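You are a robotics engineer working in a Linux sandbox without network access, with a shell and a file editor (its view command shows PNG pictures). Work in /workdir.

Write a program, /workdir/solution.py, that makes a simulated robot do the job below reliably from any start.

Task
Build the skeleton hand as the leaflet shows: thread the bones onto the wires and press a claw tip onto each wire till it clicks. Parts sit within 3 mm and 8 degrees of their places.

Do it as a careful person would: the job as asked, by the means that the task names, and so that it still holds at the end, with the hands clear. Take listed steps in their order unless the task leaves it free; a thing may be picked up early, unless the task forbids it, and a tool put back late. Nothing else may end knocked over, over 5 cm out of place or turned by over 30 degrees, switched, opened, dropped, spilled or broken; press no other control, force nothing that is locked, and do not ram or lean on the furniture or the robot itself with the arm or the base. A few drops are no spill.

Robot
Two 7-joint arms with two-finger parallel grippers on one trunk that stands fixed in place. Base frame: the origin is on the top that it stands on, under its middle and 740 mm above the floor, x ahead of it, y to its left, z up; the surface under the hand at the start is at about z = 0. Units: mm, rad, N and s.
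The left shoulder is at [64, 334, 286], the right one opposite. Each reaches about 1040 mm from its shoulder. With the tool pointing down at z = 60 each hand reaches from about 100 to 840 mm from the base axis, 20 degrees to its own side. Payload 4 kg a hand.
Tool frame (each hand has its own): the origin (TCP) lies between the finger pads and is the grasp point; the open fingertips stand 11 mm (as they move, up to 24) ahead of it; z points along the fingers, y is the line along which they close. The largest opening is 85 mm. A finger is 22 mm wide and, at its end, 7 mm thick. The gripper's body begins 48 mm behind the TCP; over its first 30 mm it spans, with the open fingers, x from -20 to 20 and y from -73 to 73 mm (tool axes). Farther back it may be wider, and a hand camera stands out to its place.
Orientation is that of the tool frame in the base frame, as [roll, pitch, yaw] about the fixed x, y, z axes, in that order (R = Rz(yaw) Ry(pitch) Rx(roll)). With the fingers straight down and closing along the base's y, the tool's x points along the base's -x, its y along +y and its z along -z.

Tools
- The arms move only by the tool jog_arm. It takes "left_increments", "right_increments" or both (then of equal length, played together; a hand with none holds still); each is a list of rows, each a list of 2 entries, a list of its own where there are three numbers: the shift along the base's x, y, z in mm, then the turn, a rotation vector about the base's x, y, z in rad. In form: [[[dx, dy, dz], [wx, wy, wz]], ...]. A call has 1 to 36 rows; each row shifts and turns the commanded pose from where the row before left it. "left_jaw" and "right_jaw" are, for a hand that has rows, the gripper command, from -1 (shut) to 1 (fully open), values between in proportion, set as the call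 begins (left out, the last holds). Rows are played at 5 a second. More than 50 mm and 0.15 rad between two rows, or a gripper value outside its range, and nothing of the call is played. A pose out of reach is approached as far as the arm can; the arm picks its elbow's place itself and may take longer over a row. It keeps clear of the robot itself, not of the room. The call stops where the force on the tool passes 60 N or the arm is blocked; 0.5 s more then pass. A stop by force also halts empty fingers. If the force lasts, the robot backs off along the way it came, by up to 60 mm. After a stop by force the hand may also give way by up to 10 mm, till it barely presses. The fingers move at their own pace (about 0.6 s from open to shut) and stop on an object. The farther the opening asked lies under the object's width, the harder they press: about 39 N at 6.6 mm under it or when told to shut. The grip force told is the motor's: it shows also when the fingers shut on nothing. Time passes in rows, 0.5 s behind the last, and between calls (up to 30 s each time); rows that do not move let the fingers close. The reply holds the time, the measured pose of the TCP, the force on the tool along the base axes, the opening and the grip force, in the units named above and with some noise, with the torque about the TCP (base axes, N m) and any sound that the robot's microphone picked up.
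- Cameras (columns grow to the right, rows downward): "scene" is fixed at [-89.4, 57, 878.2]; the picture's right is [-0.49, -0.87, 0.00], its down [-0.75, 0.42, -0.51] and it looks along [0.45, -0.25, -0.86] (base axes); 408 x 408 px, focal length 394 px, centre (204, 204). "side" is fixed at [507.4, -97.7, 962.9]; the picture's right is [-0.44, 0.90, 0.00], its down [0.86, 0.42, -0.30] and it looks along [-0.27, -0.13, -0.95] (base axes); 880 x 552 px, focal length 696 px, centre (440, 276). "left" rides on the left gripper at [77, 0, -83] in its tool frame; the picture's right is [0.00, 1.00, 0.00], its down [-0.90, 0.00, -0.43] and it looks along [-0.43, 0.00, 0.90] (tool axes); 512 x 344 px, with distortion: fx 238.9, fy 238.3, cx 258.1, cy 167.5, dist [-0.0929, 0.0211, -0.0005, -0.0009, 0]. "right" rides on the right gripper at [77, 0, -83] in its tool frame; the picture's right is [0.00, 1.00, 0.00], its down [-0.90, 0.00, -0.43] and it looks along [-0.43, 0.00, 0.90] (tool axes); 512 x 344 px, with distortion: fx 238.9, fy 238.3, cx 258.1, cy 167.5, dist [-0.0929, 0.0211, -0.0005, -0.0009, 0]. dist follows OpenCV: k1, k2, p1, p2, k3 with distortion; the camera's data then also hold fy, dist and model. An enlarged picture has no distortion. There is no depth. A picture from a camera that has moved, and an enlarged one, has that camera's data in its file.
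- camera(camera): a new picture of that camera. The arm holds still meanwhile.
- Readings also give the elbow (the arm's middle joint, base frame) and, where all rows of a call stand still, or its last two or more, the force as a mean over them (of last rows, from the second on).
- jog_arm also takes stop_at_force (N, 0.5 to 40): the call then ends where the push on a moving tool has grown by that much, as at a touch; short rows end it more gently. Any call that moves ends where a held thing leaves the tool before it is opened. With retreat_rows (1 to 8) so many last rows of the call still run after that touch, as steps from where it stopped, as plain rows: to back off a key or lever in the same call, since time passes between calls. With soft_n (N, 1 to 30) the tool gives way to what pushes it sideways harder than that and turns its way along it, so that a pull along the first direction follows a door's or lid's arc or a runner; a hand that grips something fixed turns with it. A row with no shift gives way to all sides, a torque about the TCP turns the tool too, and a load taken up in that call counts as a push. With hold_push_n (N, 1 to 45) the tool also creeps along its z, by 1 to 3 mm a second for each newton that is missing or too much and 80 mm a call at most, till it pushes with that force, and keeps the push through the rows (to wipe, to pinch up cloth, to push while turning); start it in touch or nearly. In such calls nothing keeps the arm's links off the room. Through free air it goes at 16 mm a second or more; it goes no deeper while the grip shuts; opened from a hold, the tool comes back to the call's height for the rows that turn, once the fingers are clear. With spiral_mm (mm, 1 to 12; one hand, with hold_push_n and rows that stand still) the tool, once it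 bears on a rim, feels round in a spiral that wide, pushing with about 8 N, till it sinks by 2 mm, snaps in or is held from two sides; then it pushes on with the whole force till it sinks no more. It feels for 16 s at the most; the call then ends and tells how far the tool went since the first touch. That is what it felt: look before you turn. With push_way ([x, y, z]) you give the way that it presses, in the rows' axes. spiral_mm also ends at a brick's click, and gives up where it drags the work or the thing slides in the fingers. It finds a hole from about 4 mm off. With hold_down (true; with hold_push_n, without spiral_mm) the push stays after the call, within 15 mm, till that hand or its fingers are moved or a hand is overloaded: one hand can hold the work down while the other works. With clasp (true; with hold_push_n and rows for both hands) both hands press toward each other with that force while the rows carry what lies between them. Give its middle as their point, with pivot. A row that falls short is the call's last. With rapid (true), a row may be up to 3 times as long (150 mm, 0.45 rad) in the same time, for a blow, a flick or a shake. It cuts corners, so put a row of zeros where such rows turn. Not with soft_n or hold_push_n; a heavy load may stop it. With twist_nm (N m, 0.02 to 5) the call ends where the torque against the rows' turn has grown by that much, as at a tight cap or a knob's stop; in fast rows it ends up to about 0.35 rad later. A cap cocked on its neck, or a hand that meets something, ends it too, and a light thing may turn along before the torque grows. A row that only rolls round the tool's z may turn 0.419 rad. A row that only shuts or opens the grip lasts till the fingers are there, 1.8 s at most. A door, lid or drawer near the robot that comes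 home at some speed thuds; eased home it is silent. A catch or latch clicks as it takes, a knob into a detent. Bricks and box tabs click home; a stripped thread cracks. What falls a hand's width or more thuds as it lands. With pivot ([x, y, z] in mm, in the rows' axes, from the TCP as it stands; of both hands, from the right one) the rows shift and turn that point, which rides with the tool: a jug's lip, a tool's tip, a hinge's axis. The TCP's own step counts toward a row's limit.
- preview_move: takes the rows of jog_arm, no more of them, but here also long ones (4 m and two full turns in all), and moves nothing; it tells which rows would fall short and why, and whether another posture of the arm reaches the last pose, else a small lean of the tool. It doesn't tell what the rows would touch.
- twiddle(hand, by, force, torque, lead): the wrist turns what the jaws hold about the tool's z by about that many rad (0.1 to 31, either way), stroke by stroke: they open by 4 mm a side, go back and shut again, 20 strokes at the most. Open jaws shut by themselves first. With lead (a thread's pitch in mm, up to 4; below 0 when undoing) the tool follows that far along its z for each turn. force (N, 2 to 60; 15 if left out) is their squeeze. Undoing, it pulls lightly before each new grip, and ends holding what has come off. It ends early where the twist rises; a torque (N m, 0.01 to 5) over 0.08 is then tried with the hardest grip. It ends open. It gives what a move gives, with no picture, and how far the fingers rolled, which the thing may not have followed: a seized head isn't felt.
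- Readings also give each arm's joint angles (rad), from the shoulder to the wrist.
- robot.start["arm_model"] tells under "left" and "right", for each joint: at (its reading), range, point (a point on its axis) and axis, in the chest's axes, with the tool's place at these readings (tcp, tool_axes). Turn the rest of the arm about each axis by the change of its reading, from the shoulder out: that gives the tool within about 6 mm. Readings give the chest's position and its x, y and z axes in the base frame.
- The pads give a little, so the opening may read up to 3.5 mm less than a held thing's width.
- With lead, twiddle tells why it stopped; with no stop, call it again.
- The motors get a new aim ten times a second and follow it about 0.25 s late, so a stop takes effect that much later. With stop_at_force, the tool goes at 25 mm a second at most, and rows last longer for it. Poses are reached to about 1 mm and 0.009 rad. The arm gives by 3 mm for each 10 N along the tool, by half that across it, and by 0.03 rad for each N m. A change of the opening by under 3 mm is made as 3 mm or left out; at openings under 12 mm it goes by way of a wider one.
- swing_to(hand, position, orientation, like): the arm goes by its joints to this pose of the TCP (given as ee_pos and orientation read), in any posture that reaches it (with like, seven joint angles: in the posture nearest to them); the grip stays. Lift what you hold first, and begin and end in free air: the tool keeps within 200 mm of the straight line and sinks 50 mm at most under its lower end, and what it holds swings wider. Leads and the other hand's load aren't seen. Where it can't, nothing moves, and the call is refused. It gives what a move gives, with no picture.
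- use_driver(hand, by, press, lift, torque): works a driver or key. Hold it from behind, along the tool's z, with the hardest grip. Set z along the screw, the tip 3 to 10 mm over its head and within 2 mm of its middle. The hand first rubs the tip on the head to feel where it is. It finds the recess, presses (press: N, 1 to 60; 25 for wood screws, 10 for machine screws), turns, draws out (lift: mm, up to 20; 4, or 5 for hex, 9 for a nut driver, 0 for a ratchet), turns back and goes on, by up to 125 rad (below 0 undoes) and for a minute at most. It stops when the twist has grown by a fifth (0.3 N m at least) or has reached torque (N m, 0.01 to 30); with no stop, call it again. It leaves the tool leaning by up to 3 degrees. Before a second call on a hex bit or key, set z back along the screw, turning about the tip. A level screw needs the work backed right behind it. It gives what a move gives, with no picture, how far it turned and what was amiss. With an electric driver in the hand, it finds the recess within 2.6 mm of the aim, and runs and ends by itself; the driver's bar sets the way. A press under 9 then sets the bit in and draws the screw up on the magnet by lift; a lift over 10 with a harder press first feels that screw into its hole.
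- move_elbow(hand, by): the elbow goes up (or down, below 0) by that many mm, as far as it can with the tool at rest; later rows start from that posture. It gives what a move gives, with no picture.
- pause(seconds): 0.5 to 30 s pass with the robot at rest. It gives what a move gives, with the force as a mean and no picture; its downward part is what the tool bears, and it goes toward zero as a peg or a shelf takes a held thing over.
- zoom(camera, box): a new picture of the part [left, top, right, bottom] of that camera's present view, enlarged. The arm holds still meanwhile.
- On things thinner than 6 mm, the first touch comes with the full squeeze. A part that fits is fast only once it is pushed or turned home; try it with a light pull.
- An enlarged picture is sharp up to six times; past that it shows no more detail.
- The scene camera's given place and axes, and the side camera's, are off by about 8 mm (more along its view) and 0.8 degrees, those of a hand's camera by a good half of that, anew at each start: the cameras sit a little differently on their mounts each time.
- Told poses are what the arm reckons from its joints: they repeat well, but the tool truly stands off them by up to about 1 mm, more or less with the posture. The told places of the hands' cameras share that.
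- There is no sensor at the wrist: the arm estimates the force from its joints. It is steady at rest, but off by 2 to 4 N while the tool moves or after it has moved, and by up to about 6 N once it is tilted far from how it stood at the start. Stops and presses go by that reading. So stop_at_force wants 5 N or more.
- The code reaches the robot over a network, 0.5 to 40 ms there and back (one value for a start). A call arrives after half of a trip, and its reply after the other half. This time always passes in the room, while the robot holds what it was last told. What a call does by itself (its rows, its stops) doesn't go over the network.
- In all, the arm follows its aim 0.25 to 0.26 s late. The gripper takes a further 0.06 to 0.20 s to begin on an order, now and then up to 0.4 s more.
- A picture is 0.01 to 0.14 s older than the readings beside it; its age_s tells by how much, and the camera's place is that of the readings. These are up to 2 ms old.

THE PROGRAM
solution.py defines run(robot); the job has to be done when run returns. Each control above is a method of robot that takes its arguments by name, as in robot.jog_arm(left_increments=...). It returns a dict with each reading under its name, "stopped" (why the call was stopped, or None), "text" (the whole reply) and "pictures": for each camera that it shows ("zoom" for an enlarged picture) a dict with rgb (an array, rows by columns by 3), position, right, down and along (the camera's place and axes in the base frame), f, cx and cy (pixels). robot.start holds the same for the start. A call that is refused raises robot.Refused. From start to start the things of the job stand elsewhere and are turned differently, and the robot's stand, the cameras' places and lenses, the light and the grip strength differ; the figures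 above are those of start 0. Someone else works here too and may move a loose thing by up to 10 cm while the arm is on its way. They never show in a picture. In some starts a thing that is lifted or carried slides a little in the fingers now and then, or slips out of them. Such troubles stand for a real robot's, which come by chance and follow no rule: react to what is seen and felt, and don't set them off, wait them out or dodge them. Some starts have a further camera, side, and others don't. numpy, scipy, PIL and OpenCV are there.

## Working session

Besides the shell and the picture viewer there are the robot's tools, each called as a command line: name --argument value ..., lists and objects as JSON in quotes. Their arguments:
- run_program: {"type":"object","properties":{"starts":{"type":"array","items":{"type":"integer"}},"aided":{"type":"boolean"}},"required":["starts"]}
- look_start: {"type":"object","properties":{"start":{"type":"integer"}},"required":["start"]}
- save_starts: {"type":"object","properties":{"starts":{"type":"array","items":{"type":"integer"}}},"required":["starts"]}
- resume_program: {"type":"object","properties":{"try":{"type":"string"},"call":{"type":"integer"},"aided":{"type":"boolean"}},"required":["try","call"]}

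Start 0 reads:
time: 0.0
left_ee_pos: [459.6, -12.4, 360.4]
left_orientation: [-3.14, 0.0, 3.142]
left_wrist_force: [0.0, 0.0, 0.0]
left_wrist_torque: [0.0, 0.0, 0.0]
left_gripper_width: 85.1
left_grip_force: 0.0
left_joint angles: [0.763, 0.527, 0.113, 0.977, -0.058, 1.639, 2.473]
left_elbow: [216.9, 186.7, 648.9]
right_ee_pos: [453.2, -600.5, 255.6]
right_orientation: [-3.138, -0.002, -3.138]
right_wrist_force: [0.0, 0.0, 0.0]
right_wrist_torque: [0.0, 0.0, 0.0]
right_gripper_width: 85.1
right_grip_force: 0.0
right_joint angles: [-0.358, 0.45, 0.377, 1.468, -0.166, 1.253, -2.386]
right_elbow: [231.1, -400.1, 664.1]
chest position: [0.0, 0.0, 285.6]
chest axes: [[1.0, 0.0, 0.0], [0.0, 1.0, 0.0], [0.0, 0.0, 1.0]]
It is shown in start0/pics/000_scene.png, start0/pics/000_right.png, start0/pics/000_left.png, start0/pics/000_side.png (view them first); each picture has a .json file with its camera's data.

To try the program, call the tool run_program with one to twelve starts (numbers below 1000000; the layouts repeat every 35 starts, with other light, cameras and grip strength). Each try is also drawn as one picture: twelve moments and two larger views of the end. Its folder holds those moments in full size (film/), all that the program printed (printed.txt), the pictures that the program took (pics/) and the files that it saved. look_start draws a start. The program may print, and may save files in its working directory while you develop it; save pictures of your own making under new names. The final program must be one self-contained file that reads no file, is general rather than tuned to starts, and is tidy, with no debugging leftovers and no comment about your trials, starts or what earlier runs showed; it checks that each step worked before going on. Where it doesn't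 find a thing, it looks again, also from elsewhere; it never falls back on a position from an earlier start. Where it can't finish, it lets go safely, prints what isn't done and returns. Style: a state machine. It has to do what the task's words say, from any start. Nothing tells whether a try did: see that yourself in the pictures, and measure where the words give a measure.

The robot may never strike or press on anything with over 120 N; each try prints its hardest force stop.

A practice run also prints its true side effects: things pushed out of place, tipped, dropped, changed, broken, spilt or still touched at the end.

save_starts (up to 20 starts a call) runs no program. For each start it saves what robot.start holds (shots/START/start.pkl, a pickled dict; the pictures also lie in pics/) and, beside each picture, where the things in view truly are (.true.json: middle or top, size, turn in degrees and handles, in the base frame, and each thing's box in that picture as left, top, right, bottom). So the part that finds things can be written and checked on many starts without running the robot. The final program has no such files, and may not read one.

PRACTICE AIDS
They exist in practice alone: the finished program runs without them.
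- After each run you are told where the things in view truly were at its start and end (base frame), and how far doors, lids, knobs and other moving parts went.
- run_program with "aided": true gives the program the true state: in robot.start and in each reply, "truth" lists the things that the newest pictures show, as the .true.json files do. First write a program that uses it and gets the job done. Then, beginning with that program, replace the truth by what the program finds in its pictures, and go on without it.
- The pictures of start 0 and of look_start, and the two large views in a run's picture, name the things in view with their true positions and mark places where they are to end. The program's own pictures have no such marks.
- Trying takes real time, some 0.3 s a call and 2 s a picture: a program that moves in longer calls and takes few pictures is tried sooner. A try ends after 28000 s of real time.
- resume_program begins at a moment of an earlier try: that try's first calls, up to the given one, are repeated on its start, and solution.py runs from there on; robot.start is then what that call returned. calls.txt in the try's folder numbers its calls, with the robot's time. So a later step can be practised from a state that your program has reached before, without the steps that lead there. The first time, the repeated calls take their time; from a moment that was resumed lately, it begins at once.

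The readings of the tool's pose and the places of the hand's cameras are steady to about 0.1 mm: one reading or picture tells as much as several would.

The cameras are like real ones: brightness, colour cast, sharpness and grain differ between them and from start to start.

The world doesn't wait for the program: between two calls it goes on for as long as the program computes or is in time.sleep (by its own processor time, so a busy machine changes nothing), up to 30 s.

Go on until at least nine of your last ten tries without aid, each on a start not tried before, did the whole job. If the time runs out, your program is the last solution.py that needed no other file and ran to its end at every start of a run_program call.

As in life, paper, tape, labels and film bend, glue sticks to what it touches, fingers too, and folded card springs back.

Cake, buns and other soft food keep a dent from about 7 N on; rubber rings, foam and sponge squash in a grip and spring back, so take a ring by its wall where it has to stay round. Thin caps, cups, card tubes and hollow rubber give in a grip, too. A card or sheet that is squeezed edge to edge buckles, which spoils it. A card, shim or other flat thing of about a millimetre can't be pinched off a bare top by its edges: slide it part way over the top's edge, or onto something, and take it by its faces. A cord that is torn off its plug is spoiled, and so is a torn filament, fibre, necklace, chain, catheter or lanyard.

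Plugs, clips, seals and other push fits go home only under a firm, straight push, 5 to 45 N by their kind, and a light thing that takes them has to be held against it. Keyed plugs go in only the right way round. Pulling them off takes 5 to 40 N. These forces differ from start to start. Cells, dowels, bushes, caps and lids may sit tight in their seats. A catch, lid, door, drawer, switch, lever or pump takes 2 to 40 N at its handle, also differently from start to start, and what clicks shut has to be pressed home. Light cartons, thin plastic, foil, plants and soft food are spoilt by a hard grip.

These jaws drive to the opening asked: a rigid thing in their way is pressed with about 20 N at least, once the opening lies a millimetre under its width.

```bash
cd /workdir; ls -laR . | head -50; cat start0/pics/*.json; nproc; free -g; python3 -V
```

```text
.:
total 16
drwxr-xr-x  4 agent agent 4096 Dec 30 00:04 .
drwxr-xr-x 22 root  root  4096 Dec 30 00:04 ..
drwxr-xr-x  2 agent agent 4096 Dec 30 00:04 pics
drwxr-xr-x  3 agent agent 4096 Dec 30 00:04 start0

./pics:
total 8
drwxr-xr-x 2 agent agent 4096 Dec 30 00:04 .
drwxr-xr-x 4 agent agent 4096 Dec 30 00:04 ..

./start0:
total 12
drwxr-xr-x 3 agent agent 4096 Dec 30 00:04 .
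drwxr-xr-x 4 agent agent 4096 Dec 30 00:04 ..
drwxr-xr-x 2 agent agent 4096 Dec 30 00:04 pics

./start0/pics:
total 1440
drwxr-xr-x 2 agent agent   4096 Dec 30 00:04 .
drwxr-xr-x 3 agent agent   4096 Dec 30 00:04 ..
-rw-r--r-- 1 agent agent    271 Jan  1  1970 000_left.json
-rw-r--r-- 1 agent agent 232356 Jan  1  1970 000_left.png
-rw-r--r-- 1 agent agent    272 Jan  1  1970 000_right.json
-rw-r--r-- 1 agent agent 267200 Jan  1  1970 000_right.png
-rw-r--r-- 1 agent agent    194 Jan  1  1970 000_scene.json
-rw-r--r-- 1 agent agent 264347 Jan  1  1970 000_scene.png
-rw-r--r-- 1 agent agent    194 Jan  1  1970 000_side.json
-rw-r--r-- 1 agent agent 675966 Jan  1  1970 000_side.png
{"position": [382.9, -12.2, 444.4], "right": [-0.0013, 1.0, 0.0006], "down": [0.9027, 0.001, 0.4303], "along": [0.4302, 0.0011, -0.9027], "f": 238.9, "cx": 258.1, "cy": 167.5, "fy": 238.3, "dist": [-0.0929, 0.0211, -0.0005, -0.0009, 0], "model": "radial", "age_s": 0.031}{"position": [376.5, -600.9, 338.9], "right": [-0.0051, 1.0, -0.0013], "down": [0.9033, 0.0052, 0.4291], "along": [0.4291, 0.001, -0.9033], "f": 238.9, "cx": 258.1, "cy": 167.5, "fy": 238.3, "dist": [-0.0929, 0.0211, -0.0005, -0.0009, 0], "model": "radial", "age_s": 0.04}{"position": [-89.4, 57.0, 878.2], "right": [-0.4924, -0.8704, 0.0], "down": [-0.7466, 0.4224, -0.514], "along": [0.4474, -0.2531, -0.8578], "f": 393.8, "cx": 204.0, "cy": 204.0, "age_s": 0.078}{"position": [507.4, -97.7, 962.9], "right": [-0.4365, 0.8997, 0.0], "down": [0.8577, 0.4161, -0.302], "along": [-0.2717, -0.1318, -0.9533], "f": 696.0, "cx": 440.0, "cy": 276.0, "age_s": 0.083}2
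               total        used        free      shared  buff/cache   available
Mem:               3           0           3           0           0           3
Swap:              0           0           0
Python 3.13.15
```

View /workdir/start0/pics/000_scene.png

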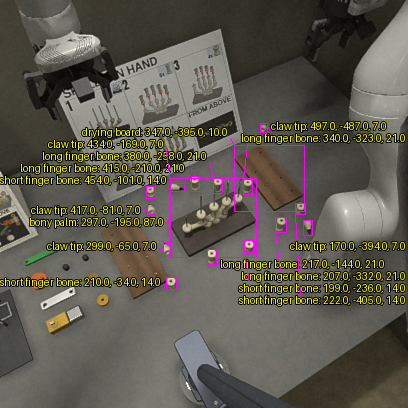

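View /workdir/start0/pics/000_side.png

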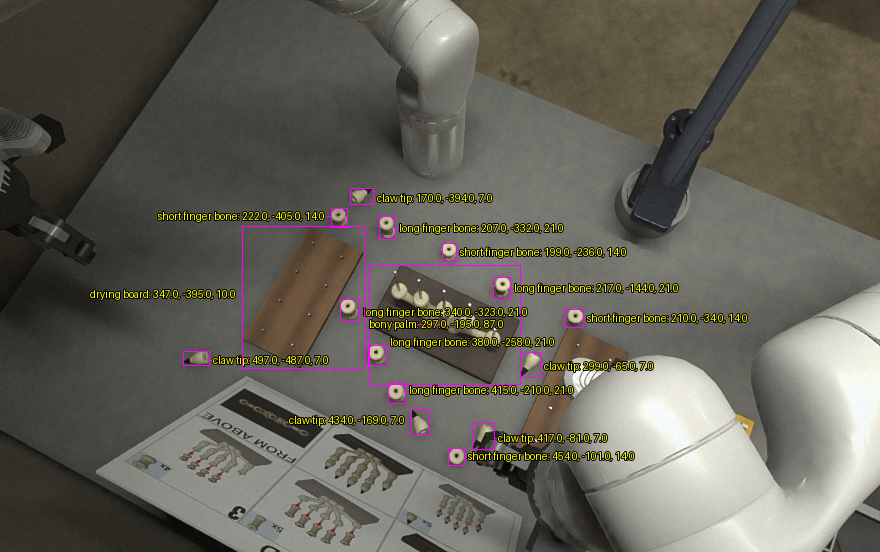

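View /workdir/start0/pics/000_left.png

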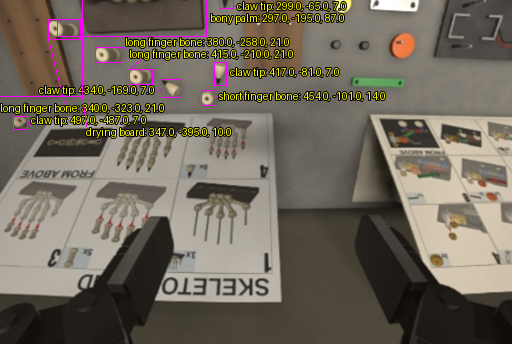

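View /workdir/start0/pics/000_right.png

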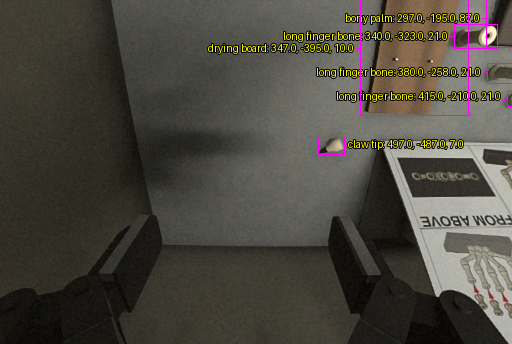

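save_starts --starts '[0,1,2,3,4,5,6,7,8,9,10,11,12,13,14,15,16,17,18,19]'

```text
shots/0: start.pkl, pics/000_scene.true.json, pics/000_right.true.json, pics/000_left.true.json, pics/000_side.true.json
shots/1: start.pkl, pics/000_scene.true.json, pics/000_right.true.json, pics/000_left.true.json, pics/000_side.true.json
shots/2: start.pkl, pics/000_scene.true.json, pics/000_right.true.json, pics/000_left.true.json, pics/000_side.true.json
shots/3: start.pkl, pics/000_scene.true.json, pics/000_right.true.json, pics/000_left.true.json, pics/000_side.true.json
shots/4: start.pkl, pics/000_scene.true.json, pics/000_right.true.json, pics/000_left.true.json, pics/000_side.true.json
shots/5: start.pkl, pics/000_scene.true.json, pics/000_right.true.json, pics/000_left.true.json, pics/000_side.true.json
shots/6: start.pkl, pics/000_scene.true.json, pics/000_right.true.json, pics/000_left.true.json, pics/000_side.true.json
shots/7: start.pkl, pics/000_scene.true.json, pics/000_right.true.json, pics/000_left.true.json, pics/000_side.true.json
shots/8: start.pkl, pics/000_scene.true.json, pics/000_right.true.json, pics/000_left.true.json, pics/000_side.true.json
shots/9: start.pkl, pics/000_scene.true.json, pics/000_right.true.json, pics/000_left.true.json, pics/000_side.true.json
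shots/10: start.pkl, pics/000_scene.true.json, pics/000_right.true.json, pics/000_left.true.json, pics/000_side.true.json
shots/11: start.pkl, pics/000_scene.true.json, pics/000_right.true.json, pics/000_left.true.json, pics/000_side.true.json
shots/12: start.pkl, pics/000_scene.true.json, pics/000_right.true.json, pics/000_left.true.json, pics/000_side.true.json
shots/13: start.pkl, pics/000_scene.true.json, pics/000_right.true.json, pics/000_left.true.json, pics/000_side.true.json
shots/14: start.pkl, pics/000_scene.true.json, pics/000_right.true.json, pics/000_left.true.json, pics/000_side.true.json
shots/15: start.pkl, pics/000_scene.true.json, pics/000_right.true.json, pics/000_left.true.json, pics/000_side.true.json
shots/16: start.pkl, pics/000_scene.true.json, pics/000_right.true.json, pics/000_left.true.json, pics/000_side.true.json
shots/17: start.pkl, pics/000_scene.true.json, pics/000_right.true.json, pics/000_left.true.json, pics/000_side.true.json
shots/18: start.pkl, pics/000_scene.true.json, pics/000_right.true.json, pics/000_left.true.json, pics/000_side.true.json
shots/19: start.pkl, pics/000_scene.true.json, pics/000_right.true.json, pics/000_left.true.json, pics/000_side.true.json
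```

save_starts --starts '[20,21,22,23,24,25,26,27,28,29,30,31,32,33,34]'

```text
shots/20: start.pkl, pics/000_scene.true.json, pics/000_right.true.json, pics/000_left.true.json, pics/000_side.true.json
shots/21: start.pkl, pics/000_scene.true.json, pics/000_right.true.json, pics/000_left.true.json, pics/000_side.true.json
shots/22: start.pkl, pics/000_scene.true.json, pics/000_right.true.json, pics/000_left.true.json, pics/000_side.true.json
shots/23: start.pkl, pics/000_scene.true.json, pics/000_right.true.json, pics/000_left.true.json, pics/000_side.true.json
shots/24: start.pkl, pics/000_scene.true.json, pics/000_right.true.json, pics/000_left.true.json, pics/000_side.true.json
shots/25: start.pkl, pics/000_scene.true.json, pics/000_right.true.json, pics/000_left.true.json, pics/000_side.true.json
shots/26: start.pkl, pics/000_scene.true.json, pics/000_right.true.json, pics/000_left.true.json, pics/000_side.true.json
shots/27: start.pkl, pics/000_scene.true.json, pics/000_right.true.json, pics/000_left.true.json, pics/000_side.true.json
shots/28: start.pkl, pics/000_scene.true.json, pics/000_right.true.json, pics/000_left.true.json, pics/000_side.true.json
shots/29: start.pkl, pics/000_scene.true.json, pics/000_right.true.json, pics/000_left.true.json, pics/000_side.true.json
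shots/30: start.pkl, pics/000_scene.true.json, pics/000_right.true.json, pics/000_left.true.json, pics/000_side.true.json
shots/31: start.pkl, pics/000_scene.true.json, pics/000_right.true.json, pics/000_left.true.json, pics/000_side.true.json
shots/32: start.pkl, pics/000_scene.true.json, pics/000_right.true.json, pics/000_left.true.json, pics/000_side.true.json
shots/33: start.pkl, pics/000_scene.true.json, pics/000_right.true.json, pics/000_left.true.json, pics/000_side.true.json
shots/34: start.pkl, pics/000_scene.true.json, pics/000_right.true.json, pics/000_left.true.json, pics/000_side.true.json
```

```bash
cd /workdir; ls -R shots/0; cat shots/0/pics/000_side.true.json; echo; python3 -c "
import pickle,pprint
d=pickle.load(open('shots/0/start.pkl','rb'))
for k,v in d.items():
    if k=='pictures':
        for c,p in v.items(): print(c,{a:(b if a!='rgb' else b.shape) for a,b in p.items()})
    else: print(k,':',v)
"; pip list 2>/dev/null
```

```text
shots/0:
pics
start.pkl

shots/0/pics:
000_left.json
000_left.png
000_left.true.json
000_right.json
000_right.png
000_right.true.json
000_scene.json
000_scene.png
000_scene.true.json
000_side.json
000_side.png
000_side.true.json
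{"time_s": 0.0, "things": [{"name": "bony palm", "centre": [297.0, -195.0, 87.0], "size": [190.0, 100.0, 173.0], "yaw": -90.0, "tilt": 0, "foot_top_z": [0.0, 173.0], "box": [369, 265, 520, 384]}, {"name": "long finger bone", "centre": [217.0, -144.0, 21.0], "size": [21.0, 21.0, 42.0], "yaw": -39.0, "tilt": 0, "foot_top_z": [0.0, 42.0], "box": [493, 277, 510, 299]}, {"name": "long finger bone", "centre": [207.0, -332.0, 21.0], "size": [21.0, 21.0, 42.0], "yaw": 56.0, "tilt": 0, "foot_top_z": [0.0, 42.0], "box": [379, 216, 395, 239]}, {"name": "long finger bone", "centre": [415.0, -210.0, 21.0], "size": [21.0, 21.0, 42.0], "yaw": 117.0, "tilt": 0, "foot_top_z": [0.0, 42.0], "box": [388, 383, 405, 403]}, {"name": "long finger bone", "centre": [340.0, -323.0, 21.0], "size": [21.0, 21.0, 42.0], "yaw": 40.0, "tilt": 0, "foot_top_z": [0.0, 42.0], "box": [340, 299, 359, 320]}, {"name": "long finger bone", "centre": [380.0, -258.0, 21.0], "size": [21.0, 21.0, 42.0], "yaw": 156.0, "tilt": 0, "foot_top_z": [0.0, 42.0], "box": [368, 345, 386, 365]}, {"name": "short finger bone", "centre": [210.0, -34.0, 14.0], "size": [21.0, 21.0, 27.0], "yaw": -168.0, "tilt": 0, "foot_top_z": [0.0, 27.0], "box": [565, 309, 583, 327]}, {"name": "short finger bone", "centre": [199.0, -236.0, 14.0], "size": [21.0, 21.0, 27.0], "yaw": -9.0, "tilt": 0, "foot_top_z": [0.0, 27.0], "box": [442, 243, 456, 261]}, {"name": "short finger bone", "centre": [454.0, -101.0, 14.0], "size": [21.0, 21.0, 27.0], "yaw": -85.0, "tilt": 0, "foot_top_z": [0.0, 27.0], "box": [448, 448, 464, 465]}, {"name": "short finger bone", "centre": [222.0, -405.0, 14.0], "size": [21.0, 21.0, 27.0], "yaw": 158.0, "tilt": 0, "foot_top_z": [0.0, 27.0], "box": [331, 208, 347, 227]}, {"name": "claw tip", "centre": [417.0, -81.0, 7.0], "size":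 [19.0, 19.0, 36.0], "yaw": 30.0, "tilt": 106, "foot_top_z": [-10.0, 23.0], "box": [472, 423, 494, 449]}, {"name": "claw tip", "centre": [434.0, -169.0, 7.0], "size": [19.0, 19.0, 36.0], "yaw": -82.0, "tilt": 106, "foot_top_z": [-10.0, 23.0], "box": [411, 409, 429, 435]}, {"name": "claw tip", "centre": [299.0, -65.0, 7.0], "size": [19.0, 19.0, 36.0], "yaw": -112.0, "tilt": 107, "foot_top_z": [-11.0, 25.0], "box": [520, 352, 540, 377]}, {"name": "claw tip", "centre": [497.0, -487.0, 7.0], "size": [19.0, 19.0, 36.0], "yaw": -11.0, "tilt": 106, "foot_top_z": [-10.0, 23.0], "box": [183, 351, 209, 365]}, {"name": "claw tip", "centre": [170.0, -394.0, 7.0], "size": [19.0, 19.0, 36.0], "yaw": -159.0, "tilt": 106, "foot_top_z": [-10.0, 23.0], "box": [350, 188, 373, 204]}, {"name": "drying board", "centre": [347.0, -395.0, 10.0], "size": [92.0, 190.0, 20.0], "yaw": -90.0, "tilt": 0, "foot_top_z": [0.0, 20.0], "box": [242, 226, 364, 368]}]}
stopped : None
text : time: 0.0
left_ee_pos: [459.6, -12.4, 360.4]
left_orientation: [-3.14, 0.0, 3.142]
left_wrist_force: [0.0, 0.0, 0.0]
left_wrist_torque: [0.0, 0.0, 0.0]
left_gripper_width: 85.1
left_grip_force: 0.0
left_joint angles: [0.763, 0.527, 0.113, 0.977, -0.058, 1.639, 2.473]
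left_elbow: [216.9, 186.7, 648.9]
right_ee_pos: [453.2, -600.5, 255.6]
right_orientation: [-3.138, -0.002, -3.138]
right_wrist_force: [0.0, 0.0, 0.0]
right_wrist_torque: [0.0, 0.0, 0.0]
right_gripper_width: 85.1
right_grip_force: 0.0
right_joint angles: [-0.358, 0.45, 0.377, 1.468, -0.166, 1.253, -2.386]
right_elbow: [231.1, -400.1, 664.1]
chest position: [0.0, 0.0, 285.6]
chest axes: [[1.0, 0.0, 0.0], [0.0, 1.0, 0.0], [0.0, 0.0, 1.0]]
time : 0.0
left_ee_pos : [459.6, -12.4, 360.4]
left_orientation : [-3.14, 0.0, 3.142]
left_wrist_force : [0.0, 0.0, 0.0]
left_wrist_torque : [0.0, 0.0, 0.0]
left_gripper_width : 85.1
left_grip_force : 0.0
left_joint angles : [0.763, 0.527, 0.113, 0.977, -0.058, 1.639, 2.473]
left_elbow : [216.9, 186.7, 648.9]
right_ee_pos : [453.2, -600.5, 255.6]
right_orientation : [-3.138, -0.002, -3.138]
right_wrist_force : [0.0, 0.0, 0.0]
right_wrist_torque : [0.0, 0.0, 0.0]
right_gripper_width : 85.1
right_grip_force : 0.0
right_joint angles : [-0.358, 0.45, 0.377, 1.468, -0.166, 1.253, -2.386]
right_elbow : [231.1, -400.1, 664.1]
chest position : [0.0, 0.0, 285.6]
chest axes : [[1.0, 0.0, 0.0], [0.0, 1.0, 0.0], [0.0, 0.0, 1.0]]
scene {'position': array([-89.4,  57. , 878.2]), 'right': array([-0.4924, -0.8704,  0.    ]), 'down': array([-0.7466,  0.4224, -0.514 ]), 'along': array([ 0.4474, -0.2531, -0.8578]), 'f': 393.8, 'cx': 204.0, 'cy': 204.0, 'age_s': 0.078, 'rgb': (408, 408, 3)}
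right {'position': array([ 376.5, -600.9,  338.9]), 'right': array([-0.0051,  1.    , -0.0013]), 'down': array([0.9033, 0.0052, 0.4291]), 'along': array([ 0.4291,  0.001 , -0.9033]), 'f': 238.9, 'cx': 258.1, 'cy': 167.5, 'fy': 238.3, 'dist': array([-0.0929,  0.0211, -0.0005, -0.0009,  0.    ]), 'model': 'radial', 'age_s': 0.04, 'rgb': (344, 512, 3)}
left {'position': array([382.9, -12.2, 444.4]), 'right': array([-1.3e-03,  1.0e+00,  6.0e-04]), 'down': array([0.9027, 0.001 , 0.4303]), 'along': array([ 0.4302,  0.0011, -0.9027]), 'f': 238.9, 'cx': 258.1, 'cy': 167.5, 'fy': 238.3, 'dist': array([-0.0929,  0.0211, -0.0005, -0.0009,  0.    ]), 'model': 'radial', 'age_s': 0.031, 'rgb': (344, 512, 3)}
side {'position': array([507.4, -97.7, 962.9]), 'right': array([-0.4365,  0.8997,  0.    ]), 'down': array([ 0.8577,  0.4161, -0.302 ]), 'along': array([-0.2717, -0.1318, -0.9533]), 'f': 696.0, 'cx': 440.0, 'cy': 276.0, 'age_s': 0.083, 'rgb': (552, 880, 3)}
arm_model : {'left': {'at': [0.76236, 0.52761, 0.11432, 0.97773, -0.05794, 1.63799, 2.47366], 'range': [[-3.05433, 3.05433], [-2.19911, 2.19911], [-3.05433, 3.05433], [0.03491, 2.53073], [-3.05433, 3.05433], [-2.04204, 2.04204], [-3.05433, 3.05433]], 'point': [[60.0, 330.0, -128.3], [63.7, 333.9, 0.0], [144.7, 265.4, 181.8], [217.4, 187.2, 363.2], [376.8, 53.5, 377.1], [459.7, -12.1, 384.3], [459.7, -12.4, 216.8]], 'axis': [[0.0, 0.0, -1.0], [0.6906, 0.7232, 0.0], [0.3641, -0.3477, 0.864], [0.6149, 0.7865, 0.0574], [0.7836, -0.6175, 0.0681], [0.619, 0.7854, -0.0004], [0.0005, -0.0009, -1.0]], 'slides': [False, False, False, False, False, False, False], 'tcp': [459.7, -12.5, 74.8], 'tool_axes': [[-1.0, -0.0004, -0.0005], [-0.0004, 1.0, -0.0009], [0.0005, -0.0009, -1.0]]}, 'right': {'at': [-0.35797, 0.44995, 0.37682, 1.46852, -0.16633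, 1.25402, -2.38552], 'range': [[-3.05433, 3.05433], [-2.19911, 2.19911], [-3.05433, 3.05433], [0.03491, 2.53073], [-3.05433, 3.05433], [-2.04204, 2.04204], [-3.05433, 3.05433]], 'point': [[60.0, -330.0, -128.3], [58.1, -335.0, 0.0], [141.6, -373.1, 189.5], [231.3, -400.3, 377.9], [379.9, -531.0, 312.2], [453.5, -599.7, 279.3], [453.5, -600.1, 111.9]], 'axis': [[0.0, 0.0, 1.0], [0.3503, 0.9366, 0.0], [-0.4073, 0.1523, -0.9005], [0.6361, 0.7548, -0.16], [-0.6935, 0.6502, 0.3103], [0.6833, 0.7301, -0.0027], [0.0009, 0.0029, 1.0]], 'slides': [False, False, False, False, False, False, False], 'tcp': [453.3, -600.5, -30.2], 'tool_axes': [[-1.0, -0.0037, 0.0009], [-0.0037, 1.0, -0.0029], [-0.0009, -0.0029, -1.0]]}}
```

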